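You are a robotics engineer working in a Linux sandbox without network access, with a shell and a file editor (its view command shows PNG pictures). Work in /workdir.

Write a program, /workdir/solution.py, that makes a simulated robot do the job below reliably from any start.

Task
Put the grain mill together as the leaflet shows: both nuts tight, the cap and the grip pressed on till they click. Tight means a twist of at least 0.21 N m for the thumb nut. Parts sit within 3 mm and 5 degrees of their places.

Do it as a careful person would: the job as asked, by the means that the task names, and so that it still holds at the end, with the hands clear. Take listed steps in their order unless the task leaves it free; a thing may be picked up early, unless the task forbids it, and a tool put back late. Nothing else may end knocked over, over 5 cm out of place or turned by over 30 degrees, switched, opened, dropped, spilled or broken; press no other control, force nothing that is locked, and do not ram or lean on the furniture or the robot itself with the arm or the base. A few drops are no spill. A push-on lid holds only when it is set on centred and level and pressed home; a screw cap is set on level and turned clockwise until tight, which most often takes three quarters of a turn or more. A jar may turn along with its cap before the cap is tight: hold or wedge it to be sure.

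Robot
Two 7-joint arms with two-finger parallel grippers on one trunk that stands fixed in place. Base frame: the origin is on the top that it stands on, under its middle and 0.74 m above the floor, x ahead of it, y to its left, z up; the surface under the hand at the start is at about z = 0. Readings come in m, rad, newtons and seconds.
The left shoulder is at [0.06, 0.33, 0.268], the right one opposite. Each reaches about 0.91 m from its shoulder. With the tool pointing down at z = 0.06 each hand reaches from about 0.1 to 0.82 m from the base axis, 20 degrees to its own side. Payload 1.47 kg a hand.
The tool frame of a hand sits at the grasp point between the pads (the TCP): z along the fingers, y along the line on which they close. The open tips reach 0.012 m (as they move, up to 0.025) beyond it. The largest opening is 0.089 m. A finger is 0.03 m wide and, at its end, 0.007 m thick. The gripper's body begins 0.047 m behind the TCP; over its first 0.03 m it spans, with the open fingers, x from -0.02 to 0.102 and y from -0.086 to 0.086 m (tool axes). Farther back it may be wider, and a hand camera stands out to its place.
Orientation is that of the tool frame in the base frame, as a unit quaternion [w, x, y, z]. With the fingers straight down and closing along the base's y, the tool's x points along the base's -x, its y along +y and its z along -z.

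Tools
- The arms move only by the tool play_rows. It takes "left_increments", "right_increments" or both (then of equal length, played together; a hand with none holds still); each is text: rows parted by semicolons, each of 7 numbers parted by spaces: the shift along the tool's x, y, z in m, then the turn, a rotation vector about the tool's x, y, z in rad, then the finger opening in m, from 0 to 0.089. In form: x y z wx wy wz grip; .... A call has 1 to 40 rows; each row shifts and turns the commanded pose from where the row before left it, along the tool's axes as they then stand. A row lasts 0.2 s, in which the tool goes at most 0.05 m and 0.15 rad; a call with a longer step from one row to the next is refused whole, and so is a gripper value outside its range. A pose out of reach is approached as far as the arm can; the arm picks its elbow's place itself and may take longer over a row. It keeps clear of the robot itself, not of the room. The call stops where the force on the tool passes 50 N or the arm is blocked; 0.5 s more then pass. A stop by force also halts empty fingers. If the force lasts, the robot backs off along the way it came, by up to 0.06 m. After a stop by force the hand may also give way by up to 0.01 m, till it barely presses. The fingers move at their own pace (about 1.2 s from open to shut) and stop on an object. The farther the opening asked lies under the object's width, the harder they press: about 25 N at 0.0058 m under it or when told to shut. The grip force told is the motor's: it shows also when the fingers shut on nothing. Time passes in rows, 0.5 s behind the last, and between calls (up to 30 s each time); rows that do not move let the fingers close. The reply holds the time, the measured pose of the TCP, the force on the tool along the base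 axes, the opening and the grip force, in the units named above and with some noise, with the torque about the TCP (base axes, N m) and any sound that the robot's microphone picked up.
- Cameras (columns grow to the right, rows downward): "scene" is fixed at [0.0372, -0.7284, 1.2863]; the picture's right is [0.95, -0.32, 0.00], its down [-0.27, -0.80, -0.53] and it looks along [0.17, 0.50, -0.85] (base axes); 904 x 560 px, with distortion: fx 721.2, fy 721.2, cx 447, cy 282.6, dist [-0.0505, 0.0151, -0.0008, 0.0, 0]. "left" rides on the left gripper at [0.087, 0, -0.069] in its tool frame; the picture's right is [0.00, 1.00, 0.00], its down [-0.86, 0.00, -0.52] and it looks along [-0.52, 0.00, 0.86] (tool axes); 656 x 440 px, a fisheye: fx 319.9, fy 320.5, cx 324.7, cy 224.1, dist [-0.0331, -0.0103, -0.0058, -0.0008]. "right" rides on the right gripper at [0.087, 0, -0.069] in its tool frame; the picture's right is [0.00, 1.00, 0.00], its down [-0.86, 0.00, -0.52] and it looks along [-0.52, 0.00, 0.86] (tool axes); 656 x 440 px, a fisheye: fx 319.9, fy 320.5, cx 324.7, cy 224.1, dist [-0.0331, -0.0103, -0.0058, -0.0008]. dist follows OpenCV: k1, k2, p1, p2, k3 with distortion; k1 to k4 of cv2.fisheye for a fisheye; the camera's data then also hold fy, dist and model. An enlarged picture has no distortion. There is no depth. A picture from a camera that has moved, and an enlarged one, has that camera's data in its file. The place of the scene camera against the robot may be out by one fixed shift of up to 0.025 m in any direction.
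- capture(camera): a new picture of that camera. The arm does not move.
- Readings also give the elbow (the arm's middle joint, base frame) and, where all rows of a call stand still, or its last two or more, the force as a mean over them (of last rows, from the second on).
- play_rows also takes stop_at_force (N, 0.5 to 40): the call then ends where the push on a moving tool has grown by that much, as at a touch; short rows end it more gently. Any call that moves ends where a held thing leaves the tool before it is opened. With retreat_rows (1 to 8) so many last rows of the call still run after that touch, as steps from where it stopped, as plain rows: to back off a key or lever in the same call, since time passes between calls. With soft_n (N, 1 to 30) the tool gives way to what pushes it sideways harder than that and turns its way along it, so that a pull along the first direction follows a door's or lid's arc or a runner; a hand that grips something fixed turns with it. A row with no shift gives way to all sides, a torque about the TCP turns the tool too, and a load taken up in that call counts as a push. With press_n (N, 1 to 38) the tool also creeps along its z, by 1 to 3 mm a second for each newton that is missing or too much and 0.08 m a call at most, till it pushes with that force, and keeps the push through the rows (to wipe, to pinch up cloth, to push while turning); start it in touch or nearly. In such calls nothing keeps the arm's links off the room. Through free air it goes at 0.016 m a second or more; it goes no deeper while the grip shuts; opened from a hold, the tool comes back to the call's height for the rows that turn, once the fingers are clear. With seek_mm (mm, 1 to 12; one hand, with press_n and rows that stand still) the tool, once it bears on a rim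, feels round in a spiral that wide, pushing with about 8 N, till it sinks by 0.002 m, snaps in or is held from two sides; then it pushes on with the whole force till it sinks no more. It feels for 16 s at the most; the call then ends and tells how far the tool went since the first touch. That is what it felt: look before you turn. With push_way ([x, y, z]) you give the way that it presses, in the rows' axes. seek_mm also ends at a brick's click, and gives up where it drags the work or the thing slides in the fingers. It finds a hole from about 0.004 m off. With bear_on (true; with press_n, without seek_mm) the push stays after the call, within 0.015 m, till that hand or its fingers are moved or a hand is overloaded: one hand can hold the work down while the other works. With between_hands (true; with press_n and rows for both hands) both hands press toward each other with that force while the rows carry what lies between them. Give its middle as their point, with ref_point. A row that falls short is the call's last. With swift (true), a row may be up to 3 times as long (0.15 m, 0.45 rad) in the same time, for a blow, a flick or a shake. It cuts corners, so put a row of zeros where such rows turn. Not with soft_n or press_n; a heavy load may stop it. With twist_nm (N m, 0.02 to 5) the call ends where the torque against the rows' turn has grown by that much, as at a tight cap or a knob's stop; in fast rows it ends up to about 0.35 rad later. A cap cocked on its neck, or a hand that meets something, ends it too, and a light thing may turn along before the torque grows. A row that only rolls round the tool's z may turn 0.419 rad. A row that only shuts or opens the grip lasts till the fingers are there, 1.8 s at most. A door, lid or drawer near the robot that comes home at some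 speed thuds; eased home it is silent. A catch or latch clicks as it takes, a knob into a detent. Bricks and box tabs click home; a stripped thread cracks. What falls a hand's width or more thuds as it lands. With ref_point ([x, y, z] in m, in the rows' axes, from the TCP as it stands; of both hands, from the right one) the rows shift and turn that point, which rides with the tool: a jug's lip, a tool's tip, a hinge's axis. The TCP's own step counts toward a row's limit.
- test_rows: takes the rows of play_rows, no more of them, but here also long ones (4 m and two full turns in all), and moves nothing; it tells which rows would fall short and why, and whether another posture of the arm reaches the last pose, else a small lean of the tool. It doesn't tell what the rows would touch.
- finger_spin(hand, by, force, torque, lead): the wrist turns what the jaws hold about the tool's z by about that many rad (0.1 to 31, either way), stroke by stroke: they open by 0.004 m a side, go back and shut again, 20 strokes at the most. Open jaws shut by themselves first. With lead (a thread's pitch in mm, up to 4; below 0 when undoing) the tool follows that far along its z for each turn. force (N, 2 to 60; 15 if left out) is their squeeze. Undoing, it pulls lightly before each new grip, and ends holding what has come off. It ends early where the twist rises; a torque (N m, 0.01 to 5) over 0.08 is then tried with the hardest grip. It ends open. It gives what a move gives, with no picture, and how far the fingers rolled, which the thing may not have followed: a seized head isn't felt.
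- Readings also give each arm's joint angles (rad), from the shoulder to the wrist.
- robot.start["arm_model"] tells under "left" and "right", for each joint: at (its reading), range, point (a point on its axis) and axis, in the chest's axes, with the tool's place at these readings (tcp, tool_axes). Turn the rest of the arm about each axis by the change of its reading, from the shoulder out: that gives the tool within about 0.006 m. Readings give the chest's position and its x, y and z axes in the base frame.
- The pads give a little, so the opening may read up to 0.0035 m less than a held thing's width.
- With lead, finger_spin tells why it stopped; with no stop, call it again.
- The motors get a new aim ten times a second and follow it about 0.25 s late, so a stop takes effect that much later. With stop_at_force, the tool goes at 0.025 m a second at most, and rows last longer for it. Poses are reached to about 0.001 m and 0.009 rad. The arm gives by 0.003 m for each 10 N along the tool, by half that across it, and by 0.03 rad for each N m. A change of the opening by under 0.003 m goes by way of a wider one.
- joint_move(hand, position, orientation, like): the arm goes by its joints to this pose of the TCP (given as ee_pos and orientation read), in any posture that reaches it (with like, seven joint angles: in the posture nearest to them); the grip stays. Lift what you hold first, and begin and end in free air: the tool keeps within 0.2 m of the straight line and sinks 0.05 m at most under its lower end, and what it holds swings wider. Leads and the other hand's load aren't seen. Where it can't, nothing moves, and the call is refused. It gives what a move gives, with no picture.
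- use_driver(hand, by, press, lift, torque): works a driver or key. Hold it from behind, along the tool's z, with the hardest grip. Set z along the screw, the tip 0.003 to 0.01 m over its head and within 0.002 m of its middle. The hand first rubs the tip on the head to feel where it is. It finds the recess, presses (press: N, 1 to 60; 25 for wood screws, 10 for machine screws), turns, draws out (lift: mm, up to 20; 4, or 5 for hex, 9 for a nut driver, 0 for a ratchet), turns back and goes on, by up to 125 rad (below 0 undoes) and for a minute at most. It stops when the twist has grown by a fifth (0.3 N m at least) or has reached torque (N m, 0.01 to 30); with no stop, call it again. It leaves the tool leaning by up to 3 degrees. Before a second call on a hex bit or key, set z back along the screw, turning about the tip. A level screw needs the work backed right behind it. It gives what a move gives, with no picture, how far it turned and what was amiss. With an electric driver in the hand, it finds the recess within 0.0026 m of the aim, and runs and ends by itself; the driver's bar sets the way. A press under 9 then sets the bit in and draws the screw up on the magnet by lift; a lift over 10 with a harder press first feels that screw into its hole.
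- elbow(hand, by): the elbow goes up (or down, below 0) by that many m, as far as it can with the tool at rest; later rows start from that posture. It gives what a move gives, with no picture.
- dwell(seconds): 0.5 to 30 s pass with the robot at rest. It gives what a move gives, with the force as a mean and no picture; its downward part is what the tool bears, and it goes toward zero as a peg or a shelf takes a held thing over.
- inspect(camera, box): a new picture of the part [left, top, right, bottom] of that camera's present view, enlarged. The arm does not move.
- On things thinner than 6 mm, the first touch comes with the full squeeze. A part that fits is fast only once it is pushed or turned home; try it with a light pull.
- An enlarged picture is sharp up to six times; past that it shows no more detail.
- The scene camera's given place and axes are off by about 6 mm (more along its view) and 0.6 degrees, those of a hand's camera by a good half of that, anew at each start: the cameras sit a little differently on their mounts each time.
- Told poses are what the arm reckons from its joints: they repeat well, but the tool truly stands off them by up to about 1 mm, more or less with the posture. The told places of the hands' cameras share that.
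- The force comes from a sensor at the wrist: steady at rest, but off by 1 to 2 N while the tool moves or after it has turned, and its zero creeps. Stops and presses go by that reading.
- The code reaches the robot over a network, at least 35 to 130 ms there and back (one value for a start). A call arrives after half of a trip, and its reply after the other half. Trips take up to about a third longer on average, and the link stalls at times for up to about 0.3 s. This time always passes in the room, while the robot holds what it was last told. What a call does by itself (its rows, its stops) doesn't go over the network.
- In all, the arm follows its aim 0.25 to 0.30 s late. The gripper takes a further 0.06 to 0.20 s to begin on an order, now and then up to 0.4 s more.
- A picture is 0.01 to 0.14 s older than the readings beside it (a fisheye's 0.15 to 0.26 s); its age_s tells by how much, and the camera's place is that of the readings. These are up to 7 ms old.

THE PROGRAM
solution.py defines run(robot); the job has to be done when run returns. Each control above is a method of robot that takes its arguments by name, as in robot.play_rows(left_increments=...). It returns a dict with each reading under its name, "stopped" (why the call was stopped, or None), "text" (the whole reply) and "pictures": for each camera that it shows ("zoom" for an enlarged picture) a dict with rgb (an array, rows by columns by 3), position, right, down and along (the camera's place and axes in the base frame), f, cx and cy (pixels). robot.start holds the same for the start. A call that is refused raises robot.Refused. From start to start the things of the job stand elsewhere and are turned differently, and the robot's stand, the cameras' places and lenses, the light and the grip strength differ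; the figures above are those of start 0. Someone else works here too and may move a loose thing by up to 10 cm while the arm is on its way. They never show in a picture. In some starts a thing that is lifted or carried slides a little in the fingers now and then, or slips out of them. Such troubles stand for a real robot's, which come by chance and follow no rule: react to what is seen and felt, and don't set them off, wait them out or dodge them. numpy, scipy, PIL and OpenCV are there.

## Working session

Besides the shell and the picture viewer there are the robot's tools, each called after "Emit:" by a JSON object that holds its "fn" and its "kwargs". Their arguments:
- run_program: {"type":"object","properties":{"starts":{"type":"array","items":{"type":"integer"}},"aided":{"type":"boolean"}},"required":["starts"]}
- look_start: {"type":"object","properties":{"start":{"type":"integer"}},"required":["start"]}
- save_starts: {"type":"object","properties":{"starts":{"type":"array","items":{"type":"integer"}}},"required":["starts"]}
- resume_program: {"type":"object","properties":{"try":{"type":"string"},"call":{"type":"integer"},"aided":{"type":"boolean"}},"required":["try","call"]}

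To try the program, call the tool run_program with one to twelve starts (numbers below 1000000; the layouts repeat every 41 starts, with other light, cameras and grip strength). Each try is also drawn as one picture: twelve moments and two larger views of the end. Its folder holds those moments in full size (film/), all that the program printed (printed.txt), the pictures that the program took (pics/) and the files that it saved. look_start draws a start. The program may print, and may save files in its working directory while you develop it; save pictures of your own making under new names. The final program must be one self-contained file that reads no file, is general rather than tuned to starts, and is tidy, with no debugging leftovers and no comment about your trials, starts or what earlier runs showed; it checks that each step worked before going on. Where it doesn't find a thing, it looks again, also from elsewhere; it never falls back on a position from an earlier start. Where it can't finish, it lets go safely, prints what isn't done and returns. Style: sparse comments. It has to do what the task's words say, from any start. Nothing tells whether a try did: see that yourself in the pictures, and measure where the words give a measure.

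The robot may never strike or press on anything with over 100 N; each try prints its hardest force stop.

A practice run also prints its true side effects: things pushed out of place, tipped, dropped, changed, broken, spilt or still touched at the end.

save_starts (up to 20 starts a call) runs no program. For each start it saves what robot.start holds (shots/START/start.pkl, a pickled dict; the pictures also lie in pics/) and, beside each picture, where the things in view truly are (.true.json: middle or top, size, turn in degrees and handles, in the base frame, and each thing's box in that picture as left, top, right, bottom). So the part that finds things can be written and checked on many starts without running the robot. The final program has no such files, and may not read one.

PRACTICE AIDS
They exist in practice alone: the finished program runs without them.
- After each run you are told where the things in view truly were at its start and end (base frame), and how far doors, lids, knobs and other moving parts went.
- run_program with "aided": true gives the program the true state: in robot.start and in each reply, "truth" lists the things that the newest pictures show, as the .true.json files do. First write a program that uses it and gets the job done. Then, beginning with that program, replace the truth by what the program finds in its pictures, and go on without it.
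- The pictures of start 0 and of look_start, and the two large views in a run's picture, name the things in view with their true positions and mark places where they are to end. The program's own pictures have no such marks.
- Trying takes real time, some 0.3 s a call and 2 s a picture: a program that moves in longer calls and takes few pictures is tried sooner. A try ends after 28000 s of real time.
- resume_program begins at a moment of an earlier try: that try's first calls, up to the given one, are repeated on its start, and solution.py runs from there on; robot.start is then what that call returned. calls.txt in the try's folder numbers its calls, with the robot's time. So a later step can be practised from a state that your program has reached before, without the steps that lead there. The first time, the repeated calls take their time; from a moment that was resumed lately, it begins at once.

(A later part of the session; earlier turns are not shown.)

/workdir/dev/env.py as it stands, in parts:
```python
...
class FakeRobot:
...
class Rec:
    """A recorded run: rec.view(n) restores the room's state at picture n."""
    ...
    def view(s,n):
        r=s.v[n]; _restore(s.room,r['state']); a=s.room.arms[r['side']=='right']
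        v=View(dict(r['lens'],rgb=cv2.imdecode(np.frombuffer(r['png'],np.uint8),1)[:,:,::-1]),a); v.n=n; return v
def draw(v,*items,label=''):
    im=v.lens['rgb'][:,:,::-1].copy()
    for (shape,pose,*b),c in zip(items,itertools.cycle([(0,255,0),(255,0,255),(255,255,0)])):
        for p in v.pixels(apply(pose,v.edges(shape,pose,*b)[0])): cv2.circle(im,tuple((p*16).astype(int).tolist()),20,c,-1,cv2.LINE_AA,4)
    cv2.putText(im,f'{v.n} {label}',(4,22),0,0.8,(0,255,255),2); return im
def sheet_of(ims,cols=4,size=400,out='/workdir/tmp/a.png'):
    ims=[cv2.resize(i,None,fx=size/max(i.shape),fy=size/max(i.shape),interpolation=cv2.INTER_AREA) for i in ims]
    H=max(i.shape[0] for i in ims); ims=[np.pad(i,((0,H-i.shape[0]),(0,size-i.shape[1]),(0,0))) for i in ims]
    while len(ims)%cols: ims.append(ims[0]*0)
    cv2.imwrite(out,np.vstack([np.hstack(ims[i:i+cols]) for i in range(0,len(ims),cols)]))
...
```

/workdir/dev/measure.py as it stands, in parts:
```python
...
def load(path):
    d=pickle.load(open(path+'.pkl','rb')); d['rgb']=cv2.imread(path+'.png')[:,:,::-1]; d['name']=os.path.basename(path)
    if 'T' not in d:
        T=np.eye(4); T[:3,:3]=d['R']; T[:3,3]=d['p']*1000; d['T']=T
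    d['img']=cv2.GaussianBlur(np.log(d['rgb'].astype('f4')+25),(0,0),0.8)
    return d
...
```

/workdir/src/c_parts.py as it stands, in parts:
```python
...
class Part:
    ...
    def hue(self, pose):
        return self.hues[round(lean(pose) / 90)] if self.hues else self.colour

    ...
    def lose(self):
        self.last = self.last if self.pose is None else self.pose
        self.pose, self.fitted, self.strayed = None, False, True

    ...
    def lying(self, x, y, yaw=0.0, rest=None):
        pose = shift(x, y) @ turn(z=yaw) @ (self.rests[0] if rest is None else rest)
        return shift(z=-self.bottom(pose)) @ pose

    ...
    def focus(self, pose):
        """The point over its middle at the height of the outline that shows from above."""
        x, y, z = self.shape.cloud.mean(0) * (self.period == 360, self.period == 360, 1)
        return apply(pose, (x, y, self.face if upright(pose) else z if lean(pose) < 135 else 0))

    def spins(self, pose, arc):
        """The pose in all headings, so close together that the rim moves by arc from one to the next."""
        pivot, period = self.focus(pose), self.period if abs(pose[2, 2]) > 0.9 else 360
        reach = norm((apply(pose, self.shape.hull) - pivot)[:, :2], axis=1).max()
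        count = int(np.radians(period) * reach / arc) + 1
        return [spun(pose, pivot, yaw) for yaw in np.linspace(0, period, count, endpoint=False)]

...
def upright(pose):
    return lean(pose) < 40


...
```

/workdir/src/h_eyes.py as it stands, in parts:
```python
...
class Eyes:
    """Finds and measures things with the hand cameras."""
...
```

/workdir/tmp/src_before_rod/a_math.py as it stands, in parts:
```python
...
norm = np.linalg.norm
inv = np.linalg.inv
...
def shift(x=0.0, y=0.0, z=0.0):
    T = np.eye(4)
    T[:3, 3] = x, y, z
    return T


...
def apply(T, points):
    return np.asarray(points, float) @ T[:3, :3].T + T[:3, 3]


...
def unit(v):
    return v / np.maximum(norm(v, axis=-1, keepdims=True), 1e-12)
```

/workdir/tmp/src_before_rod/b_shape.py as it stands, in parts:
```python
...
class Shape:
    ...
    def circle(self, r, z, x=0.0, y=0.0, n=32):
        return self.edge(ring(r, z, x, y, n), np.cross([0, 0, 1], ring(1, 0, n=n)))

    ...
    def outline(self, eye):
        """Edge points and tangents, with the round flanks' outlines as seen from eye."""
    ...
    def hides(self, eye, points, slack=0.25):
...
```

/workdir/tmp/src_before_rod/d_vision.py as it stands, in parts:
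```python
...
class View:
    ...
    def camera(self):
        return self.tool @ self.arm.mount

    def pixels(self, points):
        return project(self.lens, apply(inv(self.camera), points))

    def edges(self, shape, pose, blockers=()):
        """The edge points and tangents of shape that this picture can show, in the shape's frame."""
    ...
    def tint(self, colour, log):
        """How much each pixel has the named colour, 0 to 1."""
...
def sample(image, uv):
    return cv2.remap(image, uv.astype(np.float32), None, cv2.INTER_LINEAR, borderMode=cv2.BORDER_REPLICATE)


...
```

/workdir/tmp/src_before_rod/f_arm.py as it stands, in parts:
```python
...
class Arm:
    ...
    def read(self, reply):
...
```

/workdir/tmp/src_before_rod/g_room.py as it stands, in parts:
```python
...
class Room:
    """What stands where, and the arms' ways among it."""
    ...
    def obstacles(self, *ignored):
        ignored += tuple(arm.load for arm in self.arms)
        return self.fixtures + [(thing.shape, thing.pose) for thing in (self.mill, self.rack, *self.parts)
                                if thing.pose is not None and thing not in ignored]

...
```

```bash
cd /workdir && cat tmp/t23.py; echo ------; cat dev/env.py; echo -----; cat build.sh; echo ----; cat tmp/stress2.py; echo ----; cat tmp/pa.py; echo ---; cat tmp/pb.py; echo; tail -n 5 tmp/o1.txt tmp/o2.txt
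```

```text
exec(open('/workdir/dev/env.py').read())
if len(sys.argv)>1: exec(sys.argv[1])
def case(d,n,r):
    rec=Rec.__new__(Rec); rec.v={n:r}; rb=FakeRobot(0); rb.start=pickle.load(open(f'/workdir/runs/{d}/start.pkl','rb')); rec.room=Room(rb); rec.eyes=Eyes(rec.room); return rec,rec.view(n)
o=[];ims=[];t0=time.time()
for d,n,t,r in pickle.load(open('/workdir/tmp/rods.pkl','rb')):
    rec,v=case(d,n,r); room=rec.room; c=np.multiply(t['centre'],1000); part=room.part(t['name'])
    for p in room.parts:
        if p.name in('spindle','pillar') and p.strayed: p.lose()
    part.lose(); part.last=None
    h=sorted([h for h in rec.eyes.hints(v,part,c+(30,-20,0),190) if lean(h[1])>40 and rec.eyes.free(part,h[1])],key=lambda h:-h[0])
    ok=[i for i,(s,P) in enumerate(h) if norm(np.cross(apply(P,part.shape.middle)-c,unit(c-v.camera[:3,3])))<12 and abs(apply(P,part.shape.middle)[2]-c[2])<30]
    o.append(f"{t['name'][0]}{ok[0] if ok else '-'}({h[ok[0] if ok else 0][0] if h else 0:.2f})")
    if not ok: ims.append(draw(v,*[(part.shape,P) for s,P in h[:3]],label=d[9:]))
print(' '.join(o),time.time()-t0)
if ims: sheet_of(ims[:6],3,656)
------
import glob, pickle, sys, os, json
for _f in sorted(glob.glob('/workdir/src/*.py')): exec(compile(open(_f).read(),_f,'exec'))
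np.set_printoptions(precision=2,suppress=True,linewidth=200)
sys.path.insert(0,'/workdir/tmp'); from tr import truth
class FakeRobot:
    def __init__(s,n): s.start=pickle.load(open(f'/workdir/shots/{n}/start.pkl','rb'))
exec(open('/workdir/dev/hooks.py').read())
class Rec:
    """A recorded run: rec.view(n) restores the room's state at picture n."""
    def __init__(s,d):
        s.d=d=glob.glob(f'/workdir/runs/{d}')[0]; s.v={}
        f=open(d+'/views.pkl','rb')
        while True:
            try: r=pickle.load(f); s.v[r['n']]=r
            except Exception: break
        rb=FakeRobot(0); rb.start=pickle.load(open(d+'/start.pkl','rb')); s.room=Room(rb); s.eyes=Eyes(s.room)
    def view(s,n):
        r=s.v[n]; _restore(s.room,r['state']); a=s.room.arms[r['side']=='right']
        v=View(dict(r['lens'],rgb=cv2.imdecode(np.frombuffer(r['png'],np.uint8),1)[:,:,::-1]),a); v.n=n; return v
def draw(v,*items,label=''):
    im=v.lens['rgb'][:,:,::-1].copy()
    for (shape,pose,*b),c in zip(items,itertools.cycle([(0,255,0),(255,0,255),(255,255,0)])):
        for p in v.pixels(apply(pose,v.edges(shape,pose,*b)[0])): cv2.circle(im,tuple((p*16).astype(int).tolist()),20,c,-1,cv2.LINE_AA,4)
    cv2.putText(im,f'{v.n} {label}',(4,22),0,0.8,(0,255,255),2); return im
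def sheet_of(ims,cols=4,size=400,out='/workdir/tmp/a.png'):
    ims=[cv2.resize(i,None,fx=size/max(i.shape),fy=size/max(i.shape),interpolation=cv2.INTER_AREA) for i in ims]
    H=max(i.shape[0] for i in ims); ims=[np.pad(i,((0,H-i.shape[0]),(0,size-i.shape[1]),(0,0))) for i in ims]
    while len(ims)%cols: ims.append(ims[0]*0)
    cv2.imwrite(out,np.vstack([np.hstack(ims[i:i+cols]) for i in range(0,len(ims),cols)]))
def true_job(s):
    rb=FakeRobot(s); job=Job(rb); room=job.room; job.eyes.find_mill(); T=truth(s); room.mill.pose=shift(2,1)@room.mill.pose
    for a in room.arms: a.base=room.mill.pose
    br=[t for t in T if t['name']=='bridge bar'][0]
    job.eyes.settle(room.rack,shift(br['centre'][0]*1000,br['centre'][1]*1000)@turn(z=br['yaw'])@shift(0,-60))
    for t in T:
        p=[p for p in room.parts if p.name==t['name'] and p.pose is None]
        if p:
            p=p[0]; P=turn(z=t['yaw'])@turn(y=t['tilt']); c=np.multiply(t['centre'],1000)-apply(P,p.shape.middle); p.pose=shift(*c[:2],-apply(P,p.shape.hull)[:,2].min())@P
    return job
def top(room,label='',extra=()):
    im=np.full((600,800,3),235,np.uint8); px=lambda P:np.c_[400-P[:,1]*0.62,520-P[:,0]*0.62].round().astype(np.int32)
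    items=[(s,p,'',(150,150,150)) for s,p in room.fixtures]+[(t.shape,t.pose,t.name.split()[-1] if 'stone' not in t.name[-5:] else t.name.split()[0],(200,120,40)) for t in (room.mill,room.rack,*room.parts) if t.pose is not None]+[(s,p,'',(0,0,255)) for s,p in extra]
    for s,p,n,c in items:
        for f in s.facets: cv2.polylines(im,[px(apply(p,f))],True,c,1)
    for s,p,n,c in items: cv2.putText(im,n,tuple(px(p[None,:3,3])[0].tolist()),0,0.6,(0,0,0),2)
    cv2.putText(im,label,(5,30),0,1,(0,0,200),2); return im
-----
#!/bin/bash
# build.sh [dev files...]
cd /workdir; cat src/*.py "$@" > solution.py; python -m py_compile solution.py && wc -l solution.py
----

def _experiment(job, robot):
    room = job.room
    rng = np.random.default_rng(int(abs(robot.start['left_ee_pos'][0]) * 1e4))
    plan = _PLANS[int(rng.integers(len(_PLANS)))] if '_PICK' not in globals() else _PICK(robot)
    drops, old = {room.parts[i]: (n, tilt) for i, n, tilt, _ in plan}, Job.pick
    def pick(j, part, grasp, stance):
        n, tilt = drops.get(part, (0, 0))
        if not n or part is not current:
            return old(j, part, grasp, stance)
        drops[part] = n - 1, tilt
        j.take(part, grasp, stance)
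        top, near, hand = stance.leg
        arm = stance.arm
        h = rng.uniform(70, 150) if not tilt else rng.uniform(60, 90)
        arm.move(arm.aim @ inv(hand) @ near, raised(near, hand[2, 3] + h), step=(8, 35))
        for a in rng.permutation([-1, 1]) * rng.uniform(0.5, 1) * tilt if tilt else ():
            goal = arm.aim @ turn(y=a)
            leg = [arm.aim, arm.aim @ turn(y=a / 2), goal]
            q, slack = arm.chain.solve(goal[None], arm.q[None], 20, False)
            if slack > 0.1 and room.arm_gaps(arm, q, room.other(arm).q) > 30 and room.crowding(leg, OPEN, room.obstacles()) < 1 and arm.reaches(goal):
                arm.move(goal)
                break
        _log('DROP', part.name, round(h), round(lean(arm.pose @ arm.hold)))
        part.pose = None
        part.lose()
        arm.load, arm.grip = None, min(OPEN, arm.clamp + 5)
        if tilt:
            arm.play([arm.aim])
        arm.move(top, step=25)
        arm.trail = []
        raise Lost('it slipped out of the fingers')
    Job.pick = pick
    for i, _, _, fitting in plan:
        trouble, part = None, room.parts[i]
        current = part
        if not fitting and not drops[part][0] and not part.strayed:
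            continue
        for _ in range(7):
            try:
                if trouble:
                    job.recover(part, trouble)
                if part.pose is None:
                    print('NOTFOUND', part.name)
                    break
                if not fitting:
                    _log('=====', part.name)
                    job.fetch(part)
                    _log('FETCHED', job.eyes.sight_load(room.active), _tr(part, part.pose))
                    job.let_go()
                else:
                    job.fit_part(part)
                break
            except Trouble as error:
                trouble = error
            except Exception as error:
                _log(_tb.format_exc())
                print('CRASH', part.name, repr(error)[:80])
                trouble = Lost('crash')
        else:
            print('GAVEUP', part.name, trouble)
            with contextlib.suppress(Trouble):
                job.let_go()
        if fitting and not part.fitted:
            break
        if part.pose is None:
            part.pose = shift(-2000, 0, 0)
    room.go(room.rest(room.active))
    print('END', sum(p.fitted for p in room.parts))
----

_PLANS = [[(1, 0, 0, True), (2, 0, 0, True), (3, 1, 0, True), (4, 0, 0, True), (8, 1, 0, False), (9, 0, 0, False)]]
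---

_PLANS = [[(i, 1, 55, False) for i in (13, 11, 15, 14, 1, 5, 4, 2)]]

==> tmp/o1.txt <==
5 clear thumb nut[l w28 t0 0]|tab 2 80.5|case[l w76 t20 2]|thumb nut dear 9 5|crank[r w16 t20 6]|grip[l w28 t20 7] 88 [49]
6 clear crank[r w8 t0 8]|tab 7 80.5|bush[r w22 t40 9]|stone[r w58 t40 15]|nut[r w28 t20 2]|nut[r w28 t40 7]|grip[l w28 t20 10] 140 [58]
7 clear bed stone[r w58 t20 5]|tab 6 80.5|nut[l w28 t20 4]|nut[l w28 t40 7]|grip[r w28 t20 6]|crank grip dear 12 0 108 [59]
8 clear bearing bush[r w22 t0 0]|tab 0 80.5|stone[r w58 t20 6]|nut[l w28 t20 7]|crank grip dear 10 0 90 [56]
9 tab 1 80.5|bush[l w22 t20 4]|runner stone dear 9 5|nut[l w28 t40 9]|nut[r w28 t40 5]|crank[r w16 t36 11] 148 [52]

==> tmp/o2.txt <==
15 clear crank[l w8 t0 8]|tab 5 80.5|stone[l w58 t40 4]|nut[l w28 t20 3]|spindle cap dear 13 1|grip[r w28 t40 7] 81 [46]
16 clear bearing bush[r w22 t0 0]|clear crank[l w22 t0 1]|tab 0 80.5|nut[r w28 t40 7] 84 [53]
17 clear runner stone[l w58 t0 1]|tab 0 80.5|bearing bush dear 11 8|nut[l w28 t20 5]|cap[r w22 t40 8]|grip[l w28 t20 7] 102 [54]
18 clear thumb nut[l w28 t40 6]|clear spindle cap[r w22 t20 3]|tab 9 80.5|stone[l w58 t40 9]|crank dear 9 3 81 [48]
19 clear crank[r w22 t0 6]|tab 9 4.5|stone[r w58 t35 6]|worm[r w23 t20 13]|case[l w76 t0 3]|nut[l w28 t20 8] 142 [60]
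```

```bash
cd /workdir && cat dev/hooks.py | head -150; cat dev/main_job.py; cat dev/ed.py
```

```text
# ================================================================ DEV HOOKS
import pickle as _pk, traceback as _tb, zlib as _zl, base64 as _b64
np.set_printoptions(precision=2, suppress=True, linewidth=220)
_D = dict(n=0, clock=0, views=[], truth={}, room=None)


def _log(*a):
    with open('log.txt', 'a') as f:
        print(f"[{_D['n']} {_D['clock']:.0f}s]", *a, file=f)


def _p(T):
    return f"({T[0,3]:.2f} {T[1,3]:.2f} {T[2,3]:.2f} h{heading(T):.1f} l{lean(T):.1f})"


def _d(T):
    return f"{T[:3,3]} {rotvec(T)}"


def _tr(part, pose):
    c = apply(pose, part.shape.middle)
    ts = [t for t in _D['truth'] or () if t['name'] == part.name and 'centre' in t]
    if not ts:
        return ''
    t = min(ts, key=lambda t: norm(np.multiply(t['centre'], 1000) - c))
    return f"TRUE off {(c - np.multiply(t['centre'], 1000)).round()} tilt {t.get('tilt')}"


class _Spy:
    def __init__(s, robot):
        s._r, s.start, s.Refused = robot, robot.start, robot.Refused

    def __getattr__(s, name):
        f = getattr(s._r, name)

        def call(**k):
            try:
                r = f(**k)
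            except s.Refused as e:
                _log('REFUSED', name, str(e)[:300])
                raise
            _D['n'] += 1
            _D['clock'] = r.get('clock', _D['clock'])
            if r.get('truth'):
                _D['truth'] = r['truth']
            if name == 'test_rows':
                'short' in r['text'] and _log('  test', r['text'][:300])
                return r
            known = ('clock', 'left_', 'right_', 'chest', 'left joints allow', 'right joints allow', 'stops so far', 'hardest press')
            extra = [l for l in r['text'].split('\n') if not l.startswith(known)]
            if name not in ('inspect', 'capture') and (extra or r['stopped']):
                _log('  .', name, {a: b for a, b in k.items() if 'incr' not in a and a not in ('position', 'orientation', 'like', 'push_way')}, ' | '.join(extra)[:700], *((r[k['hand']+'_ee_pos'], r[k['hand']+'_grip_width'], r[k['hand']+'_ft_torque'], r[k['hand']+'_contact_force'], r['stopped'], ) if name == 'finger_spin' else ()))
            return r
        return call


def _after(owner, name, fn):
    old = getattr(owner, name) if not isinstance(owner, dict) else owner[name]

    def new(*a, **k):
        r = old(*a, **k)
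        fn(r, *a, **k)
        return r
    if isinstance(owner, dict):
        owner[name] = new
    else:
        setattr(owner, name, new)


def _state(room):
    return dict(things=[(t.pose, t.fitted) for t in (room.mill, room.rack, *room.parts)], more=[(t.last, t.strayed) for t in room.parts], active=room.arms.index(room.active), corner=room.corner,
                fixtures=[(s.low, s.high, p) for s, p in room.fixtures[3:]],
                arms=[dict(base=a.base, mount=a.mount, cast=a.cast, aim=a.aim, grip=a.grip, hold=a.hold, clamp=a.clamp, trail=list(a.trail), grasp=a.grasp and dict(a.grasp.__dict__), q=a.q, pose=a.pose, width=a.width,
                           load=room.parts.index(a.load) if a.load else None) for a in room.arms])


def _restore(room, st):
    for t, (p, f) in zip((room.mill, room.rack, *room.parts), st['things']):
        t.pose, t.fitted = p, f
    for t, (l, s) in zip(room.parts, st.get('more', ())):
        t.last, t.strayed = l, s
    room.corner, room.active = st['corner'], room.arms[st.get('active', 0)]
    room.fixtures = room.fixtures[:3] + [(Shape().box(*zip(lo, hi)), p) for lo, hi, p in st['fixtures']]
    for a, d in zip(room.arms, st['arms']):
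        a.__dict__.update(d)
        a.grasp = Grasp(**d["grasp"]) if isinstance(d.get("grasp"), dict) else None
        a.load = None if d['load'] is None else room.parts[d['load']]


def _on_view(r, v, picture, arm):
    v.n = _D['n']
    with open('views.pkl', 'ab') as f:
        _pk.dump(dict(n=v.n, side=arm.side, lens={k: x for k, x in picture.items() if k != 'rgb'}, truth=_D['truth'],
                      png=cv2.imencode('.png', picture['rgb'][:, :, ::-1])[1].tobytes(), state=_state(_D['room'])), f)


def _install():
    _after(Room, '__init__', lambda r, room, robot: _D.update(room=room))
    _after(View, '__init__', _on_view)
    _after(Arm, 'swing', lambda r, a, pose, q: _log('  swing', a.side, r, pose[:3, 3].round(), 'q', a.q, 'dq', abs(a.q - q).max().round(2)))
    _after(Eyes, 'align', lambda r, e, a, views: _log('align', a.side, len(views), _d(inv(MOUNT) @ a.mount), _p(e.room.mill.pose)))
    _after(Eyes, 'examine', lambda r, e, v, part, g: _log('examine', part.name, _p(g), f'{r[0]:.2f}', _p(r[1])))
    _after(Eyes, 'identify', lambda r, e, a, part, g: part.strayed and _log('identify', part.name, f'{r[0]:.2f}', _p(r[1])))
    _after(Eyes, 'verify', lambda r, e, part, g: _log('VERIFY', part.name, f'{r[0]:.2f}', _p(r[1]), _tr(part, r[1])))
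    _after(Eyes, 'triangulate', lambda r, e, v, part, g: _log('  triang', part.name, _p(g), f'{r[0]:.2f}', _p(r[1])))
    _after(Part, 'lose', lambda r, part: _log('LOSE', part.name))
    _after(Eyes, 'find_surroundings', lambda r, e, v: _log('room', _p(e.room.mill.pose), e.room.corner, _p(e.room.fixtures[-1][1])))
    M = lambda T: _d(inv(_D['room'].mill.pose) @ T)
    _after(Eyes, 'track', lambda r, e, a, part, *x: _log('track', part.name, _p(part.pose), _tr(part, part.pose)))
    _after(Eyes, 'judge', lambda r, e, v, part, g, w=1, *x: w == 1.5 and _log('  judge', part.name, f'{r[0]:.2f}', _d(inv(g) @ r[1])))
    _after(Eyes, 'sight_load', lambda r, e, a, **k: _log('sight_load', f'{r:.2f}', _d(a.hold @ a.grasp.pose), 'w', round(a.width, 1)))
    _after(Eyes, 'sight_mill', lambda r, e, a, v: _log('sight_mill', f'{r:.2f}', _d(inv(a.base) @ e.room.mill.pose)))
    _after(Eyes, 'sight_fitted', lambda r, e, part, *a: _log('sight_fitted', part.name, f'{r:.2f}', M(part.pose)))
    def on_play(r, a, poses, **k):
        _log('  play', a.side, len(poses), {x: y for x, y in k.items() if x != 'push_way'}, r, 'at', a.pose[:3, 3], 'err', a.pose[:3, 3] - poses[-1][:3, 3], rotvec(a.pose @ inv(poses[-1])), 'F', a.force, 'w', round(a.width, 1), *(('T', a.torque, a.reply[a.side + '_gripper_force']) if 'twist_nm' in k else ()),
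             *(('part', M(a.pose @ a.hold)) if a.load else ()))
    _after(Arm, 'play', on_play)
    def on_plan(r, j, part, pose):
        _log('PLAN', part.name, r and (r[1].arm.side, round(r[0].width), round(180 - lean(r[0].pose)), round(r[1].cost), round(r[2].cost), round(heading(r[1].leg[-1] @ DOWN)), round(heading(r[2].leg[-1] @ DOWN))))
    _after(Job, 'plan', on_plan)
    old_fit = Job.fit_part
    def fit_part(j, part):
        _log('=====', part.name)
        _pk.dump(_state(j.room), open(f"state_{_D['n']}.pkl", 'wb'))
        return old_fit(j, part)
    Job.fit_part = fit_part
    old_rec = Job.recover
    def recover(j, part, trouble):
        _log('TROUBLE', part.name, repr(trouble), [f.name for f in _tb.extract_tb(trouble.__traceback__) if f.name not in ('new', 'assemble', 'fit_part', '<genexpr>', 'follow')])
        _pk.dump(_state(j.room), open(f"state_{_D['n']}.pkl", 'wb'))
        return old_rec(j, part, trouble)
    Job.recover = recover


def run(robot):
    _install()
    spy = _Spy(robot)
    resume = globals().get('_RESUME')
    if resume:
        n, start, st = _pk.loads(_zl.decompress(_b64.b64decode(resume)))
        spy.start = dict(start, **{k: v for k, v in robot.start.items() if k != 'pictures'})
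        _D['n'] = n
    _pk.dump(dict(spy.start), open('start.pkl', 'wb'))
    job = Job(spy)
    t = time.time()
    try:
        if resume:
            _restore(job.room, st)
        else:
            job.eyes.explore()
        if '_experiment' in globals():
            return _experiment(job, spy)
        job.assemble()
        for arm in job.room.arms:
            job.room.travel(job.room.rest(arm))
    except Exception as e:
        _log(_tb.format_exc())
        print('FAIL', repr(e))
    print('END', round(time.time() - t), sum(p.fitted for p in job.room.parts))
def sub(p,*pairs):
    s=open(p).read()
    for a,b in pairs:
        assert s.count(a)==1,(p,a,s.count(a)); s=s.replace(a,b)
    open(p,'w').write(s)
def block(p,a,b,new):
    s=open(p).read(); i=s.index(a); j=s.index(b,i) if b else len(s); open(p,'w').write(s[:i]+new+s[j:])
```

```bash
cd /workdir && cat > tmp/t24.py <<'E'
exec(open('/workdir/dev/env.py').read())
def case(d,n,r):
    rec=Rec.__new__(Rec); rec.v={n:r}; rb=FakeRobot(0); rb.start=pickle.load(open(f'/workdir/runs/{d}/start.pkl','rb')); rec.room=Room(rb); rec.eyes=Eyes(rec.room); return rec,rec.view(n)
ims=[]
for d,n,t,r in pickle.load(open('/workdir/tmp/rods.pkl','rb')):
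    rec,v=case(d,n,r); c=np.multiply(t['centre'],1000)
    im=draw(v,label=d[9:]+t['name'][:3]); u=v.pixels(c).astype(int); cv2.circle(im,tuple(u.tolist()),3,(0,0,255),1); ims.append(im)
    print(d,n,t['name'],c.round(),t.get('yaw'),t.get('tilt'),v.camera[:3,3].round())
sheet_of(ims,4,480)
E
python tmp/t24.py
```

```text
019_start0 278 spindle [ 413. -211.   15.] 175.0 92 [ 492. -142.  368.]
019_start0 289 spindle [ 413. -211.   15.] 175.0 92 [ 479. -101.  409.]
019_start0 351 pillar [ 335. -197.   17.] -84.0 90 [ 473. -184.  369.]
019_start0 375 pillar [ 335. -197.   17.] -84.0 90 [ 453. -150.  369.]
019_start0 414 pillar [ 334. -315.   17.] -79.0 90 [ 478. -303.  369.]
019_start0 840 pillar [ 334. -315.   17.] -79.0 90 [210. -51. 334.]
019_start14 326 spindle [ 471. -238.   21.] -74.0 104 [ 478. -251.  375.]
019_start14 337 spindle [ 471. -238.   21.] -74.0 104 [ 479. -250.  416.]
019_start8 306 spindle [ 326. -191.   21.] -73.0 104 [ 497. -172.  376.]
019_start8 316 spindle [ 326. -191.   21.] -73.0 104 [ 497. -172.  417.]
019_start8 1110 pillar [ 360. -360.   17.] -61.0 90 [ 502. -332.  376.]
019_start8 1117 pillar [ 360. -360.   17.] -61.0 90 [ 497. -331.  417.]
020_start12 185 spindle [ 260. -327.   15.] -100.0 93 [ 473. -253.  371.]
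020_start12 196 spindle [ 260. -327.   15.] -100.0 93 [ 417. -178.  408.]
```

View /workdir/tmp/a.png

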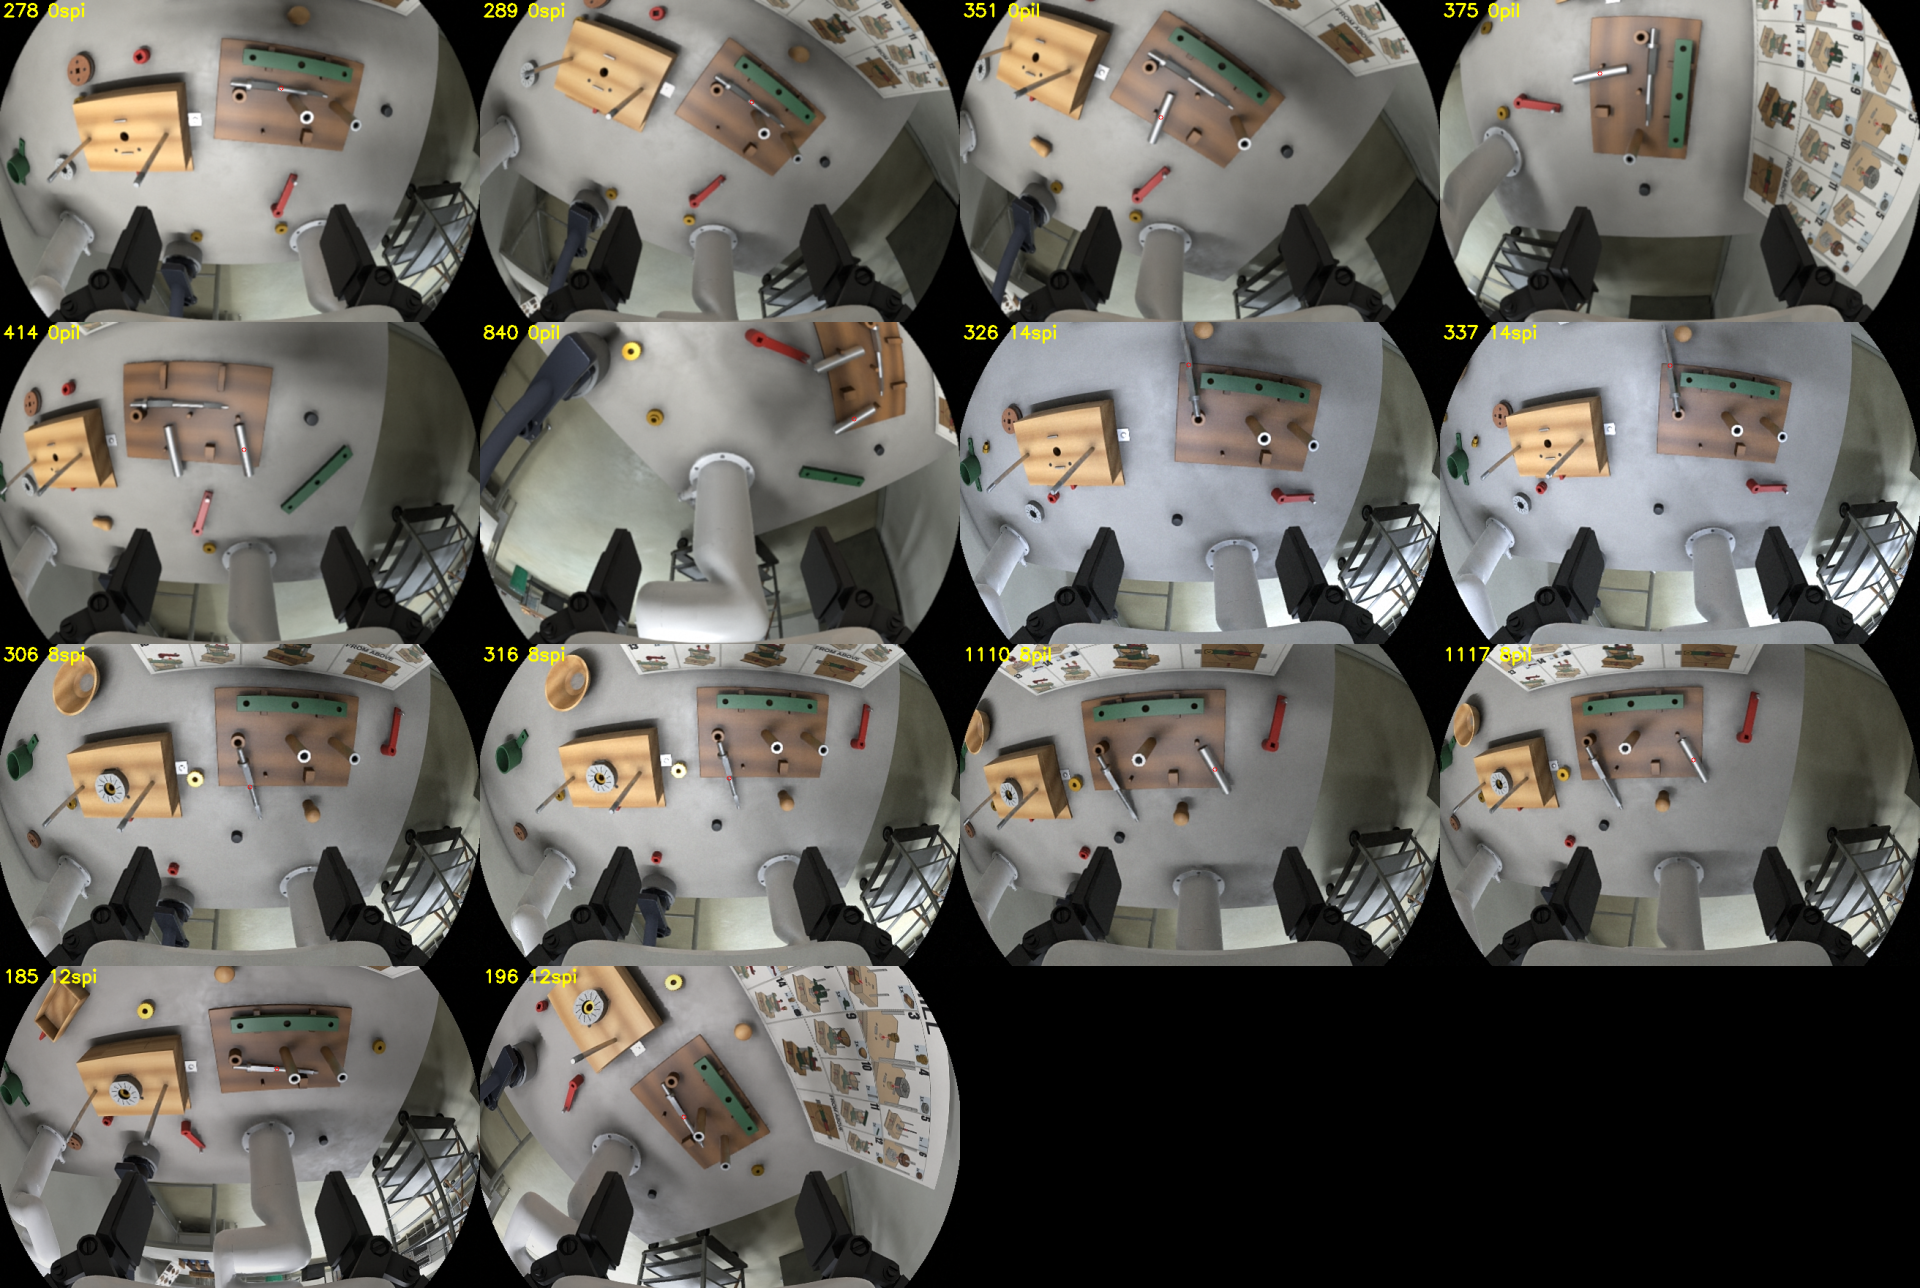

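```bash
cd /workdir && cat > tmp/t25.py <<'E'
exec(open('/workdir/dev/env.py').read())
import inspect as _i
UNIQ=1; MASK=1; EN=0.06; CNT=3; BAND=0; CW=1
def search(view, part, poses, reach, cell, count=3, known=()):
    eye, centre = view.camera[:3, 3], part.focus(poses[0])
    wide, radius = reach > 60, norm((apply(poses[0], part.shape.hull) - centre)[:, :2], axis=1).max()
    margin = int(1.3 * radius / cell) + 4 + (0 if wide else int(20 / cell))
    span = np.arange(-margin - int(reach / cell), margin + int(reach / cell) + 1) * cell
    plane = centre + np.stack(np.broadcast_arrays(span[None], span[:, None], 0), -1)
    coarse = cell * view.lens['f'] / norm(centre - eye)
    patch = sample(cv2.GaussianBlur(view.log, (0, 0), max(0.3, 0.35 * coarse)), view.pixels(plane))
    gy, gx = np.gradient(patch, axis=(0, 1))
    energy = (gx * gx + gy * gy).sum(2) + EN ** 2
    field = np.dstack([(gx * gx - gy * gy).sum(2) / energy, 2 * (gx * gy).sum(2) / energy,
                       view.tint(part.hue(poses[0]), patch)]).astype(np.float32)
    if BAND: field[...,:2]-=BAND*cv2.GaussianBlur(field[...,:2],(0,0),8/cell)
    if part.hue(poses[0])=='grey': field[...,2]=1-CW+CW*field[...,2]
    if wide and MASK:
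        mask=np.ones(view.log.shape[:2],np.float32)
        for shape,pose in [*ROOM.obstacles(ROOM.mill,ROOM.rack),(view.fingers,view.tool)]:
            for f in shape.facets if shape.radius<200 else ():
                cv2.fillConvexPoly(mask,view.pixels(apply(pose,f)).astype(np.int32),0)
        for t in (ROOM.mill,ROOM.rack):
            p,tt=view.edges(t.shape,t.pose)
            cv2.polylines(mask,np.stack([view.pixels(apply(t.pose,p+k*tt)) for k in (-12,12)],1).astype(np.int32),False,0)
        mask=cv2.erode(mask,np.ones((MASK*2+3,)*2)); globals()['LM']=mask
        field[...,:2]*=sample(mask,view.pixels(plane))[...,None]
    def flatten(points):
        flat = points if wide else eye + (points - eye) * (centre[2] - eye[2]) / (points[:, 2:] - eye[2])
        return (flat - centre)[:, :2] / cell + margin
    best, which = -9.0, 0
    for index, pose in enumerate(poses):
        if wide and not upright(pose):
            above = apply(inv(pose), centre + (0, 0, 1000))
            points, tangents, seen = part.shape.outline(above)
            seen &= ~part.shape.hides(above, points)
            if UNIQ: seen &= abs(tangents@pose[2,:3])<0.5
            points, tangents, probes = points[seen], tangents[seen], part.probes
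        elif wide:
            level = abs(part.shape.points[:, 2] - part.face) < 4.5
            points, tangents = part.shape.points[level], part.shape.tangents[level]
            probes = part.probes[abs(part.probes[:, 2] - part.face) < 15]
        else:
            (points, tangents), probes = view.edges(part.shape, pose), part.probes
        at = flatten(apply(pose, points))
        tx, ty = unit(flatten(apply(pose, points + 0.1 * tangents)) - at).T
        kernel = np.zeros((2 * margin + 1, 2 * margin + 1, 3), np.float32)
        for where, values in ((at, np.c_[ty * ty - tx * tx, -2 * tx * ty, 0 * tx]),
                              (flatten(apply(pose, probes)), np.tile((0, 0, 1), (len(probes), 1)))):
            inside = (abs(where - margin) < margin).all(1)
            u, v = where[inside].round().astype(int).T
            np.add.at(kernel, (v, u), values[inside] * 0.5 / max(8, len(u)))
        score = cv2.matchTemplate(field, kernel, cv2.TM_CCORR)
        best, which = np.maximum(best, score), np.where(score > best, index, which)
    found = []
    for _ in range(CNT):
        v, u = np.unravel_index(best.argmax(), best.shape)
        found.append((float(best[v, u]), shift(span[u + margin], span[v + margin]) @ poses[which[v, u]]))
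        cv2.circle(best, (int(u), int(v)), int((max(20,SUP*radius) if wide else 3) / cell) + 1, -9.0, -1)
    return found
SUP=0
def case(d,n,r):
    rec=Rec.__new__(Rec); rec.v={n:r}; rb=FakeRobot(0); rb.start=pickle.load(open(f'/workdir/runs/{d}/start.pkl','rb')); rec.room=Room(rb); rec.eyes=Eyes(rec.room); return rec,rec.view(n)
C=[(d,t,*case(d,n,r)) for d,n,t,r in pickle.load(open('/workdir/tmp/rods.pkl','rb'))]
for arg in sys.argv[1:]:
  exec(arg)
  o=[];ims=[];t0=time.time()
  for d,t,rec,v in C:
    ROOM=room=rec.room; c=np.multiply(t['centre'],1000)
    part=min([p for p in room.parts if p.name==t['name']],key=lambda p:(not p.strayed))
    for p in room.parts:
        if p.name in('spindle','pillar') and p.strayed: p.lose()
    part.lose(); part.last=None
    poses=part.spins(shift(z=8)@part.lying(c[0]+30,c[1]-20,rest=part.rests[1]),ARC*1.8)
    h=search(v,part,poses,190,1.8)
    def off(P):
        ray=unit(c-v.camera[:3,3]); m=apply(P,part.shape.middle); cc=c+ray*(m[2]-c[2])/ray[2]; e=P[:3,:3].T@(cc-m); return np.hypot(*e[:2]),e[2]
    ok=[i for i,(s,P) in enumerate(h) if off(P)[0]<8 and abs(off(P)[1])<45]
    o.append(f"{t['name'][0]}{ok[0] if ok else '-'}({h[ok[0] if ok else 0][0] if h else 0:.2f}"+(f" {off(h[ok[0]][1])[1]:.0f})" if ok else ')'))
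    im=draw(v,*[(part.shape,P) for s,P in h[:3]],label=d[9:]); ims.append((im*(0.6+0.4*LM[...,None])).astype(np.uint8) if MASK else im)
  print(arg,'\n ',' '.join(o),round(time.time()-t0))
sheet_of(ims[:12],4,480)
E
python tmp/t25.py "UNIQ=1;MASK=0" "MASK=1" "ARC=2" "CW=0.5" "EN=0.1" "EN=0.06;BAND=0.7" 
```

```text
UNIQ=1;MASK=0 
  s-(0.75) s-(0.77) p1(0.81 3) p-(0.84) p1(0.83 9) p0(0.84 -1) s2(0.73 -6) s2(0.72 0) s-(0.80) s-(0.80) p0(0.87 4) p0(0.84 3) s-(0.77) s0(0.75 -3) 15
MASK=1 
  s-(0.50) s-(0.50) p-(0.50) p-(0.50) p-(0.50) p-(0.50) s-(0.50) s-(0.50) s-(0.50) s-(0.50) p-(0.50) p-(0.50) s-(0.50) s-(0.50) 18
ARC=2 
  s-(0.50) s-(0.50) p-(0.50) p-(0.50) p-(0.50) p-(0.50) s-(0.50) s-(0.50) s-(0.50) s-(0.50) p-(0.50) p-(0.50) s-(0.50) s-(0.50) 28
CW=0.5 
  s-(0.50) s-(0.50) p-(0.50) p-(0.50) p-(0.50) p-(0.50) s-(0.50) s-(0.50) s-(0.50) s-(0.50) p-(0.50) p-(0.50) s-(0.50) s-(0.50) 28
EN=0.1 
  s-(0.50) s-(0.50) p-(0.50) p-(0.50) p-(0.50) p-(0.50) s-(0.50) s-(0.50) s-(0.50) s-(0.50) p-(0.50) p-(0.50) s-(0.50) s-(0.50) 27
EN=0.06;BAND=0.7 
  s-(0.50) s-(0.50) p-(0.50) p-(0.50) p-(0.50) p-(0.50) s-(0.50) s-(0.50) s-(0.50) s-(0.50) p-(0.50) p-(0.50) s-(0.50) s-(0.50) 28
```

```bash
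cd /workdir && sed -i 's/for shape,pose in \[\*ROOM.obstacles(ROOM.mill,ROOM.rack),(view.fingers,view.tool)\]:/for shape,pose in [(p.shape,p.pose) for p in ROOM.parts if p.pose is not None and p.pose[0,3]>-500]:/' tmp/t25.py && python tmp/t25.py "MASK=1" "ARC=2" "CW=0.5" "EN=0.1" "EN=0.06;BAND=0.7" "CW=1" "BAND=0"
```

```text
MASK=1 
  s-(0.75) s-(0.77) p-(0.83) p1(0.77 -28) p1(0.82 9) p0(0.80 -5) s2(0.73 -6) s2(0.71 0) s-(0.80) s-(0.80) p0(0.85 4) p0(0.81 3) s-(0.74) s0(0.73 -14) 16
ARC=2 
  s-(0.75) s1(0.75 28) p-(0.83) p1(0.77 -28) p0(0.84 9) p0(0.84 -5) s-(0.80) s2(0.72 2) s-(0.81) s-(0.81) p0(0.86 -1) p0(0.81 -2) s-(0.74) s0(0.72 -14) 26
CW=0.5 
  s-(0.75) s1(0.75 28) p-(0.83) p1(0.77 -28) p1(0.84 9) p0(0.84 -5) s-(0.80) s2(0.72 2) s1(0.76 43) s1(0.76 43) p0(0.86 -1) p0(0.81 -2) s-(0.74) s0(0.72 -14) 29
EN=0.1 
  s0(0.72 31) s1(0.71 28) p-(0.78) p1(0.73 1) p1(0.79 9) p0(0.80 -5) s2(0.69 -6) s2(0.68 2) s1(0.74 43) s1(0.73 43) p0(0.82 -1) p0(0.76 -1) s-(0.70) s0(0.71 -14) 27
EN=0.06;BAND=0.7 
  s0(0.67 -2) s0(0.68 -2) p-(0.75) p-(0.80) p0(0.74 9) p1(0.70 -5) s2(0.65 2) s1(0.66 2) s1(0.67 43) s0(0.68 43) p0(0.76 -1) p0(0.72 3) s-(0.65) s0(0.67 3) 25
CW=1 
  s0(0.67 -2) s0(0.68 -2) p-(0.75) p-(0.80) p0(0.74 9) p1(0.70 -5) s2(0.65 2) s1(0.66 2) s2(0.66 -5) s-(0.66) p0(0.76 -1) p0(0.72 3) s-(0.65) s0(0.67 3) 26
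BAND=0 
  s-(0.75) s1(0.75 28) p-(0.83) p1(0.77 -28) p0(0.84 9) p0(0.84 -5) s-(0.80) s2(0.72 2) s-(0.81) s-(0.81) p0(0.86 -1) p0(0.81 -2) s-(0.74) s0(0.72 -14) 26
```

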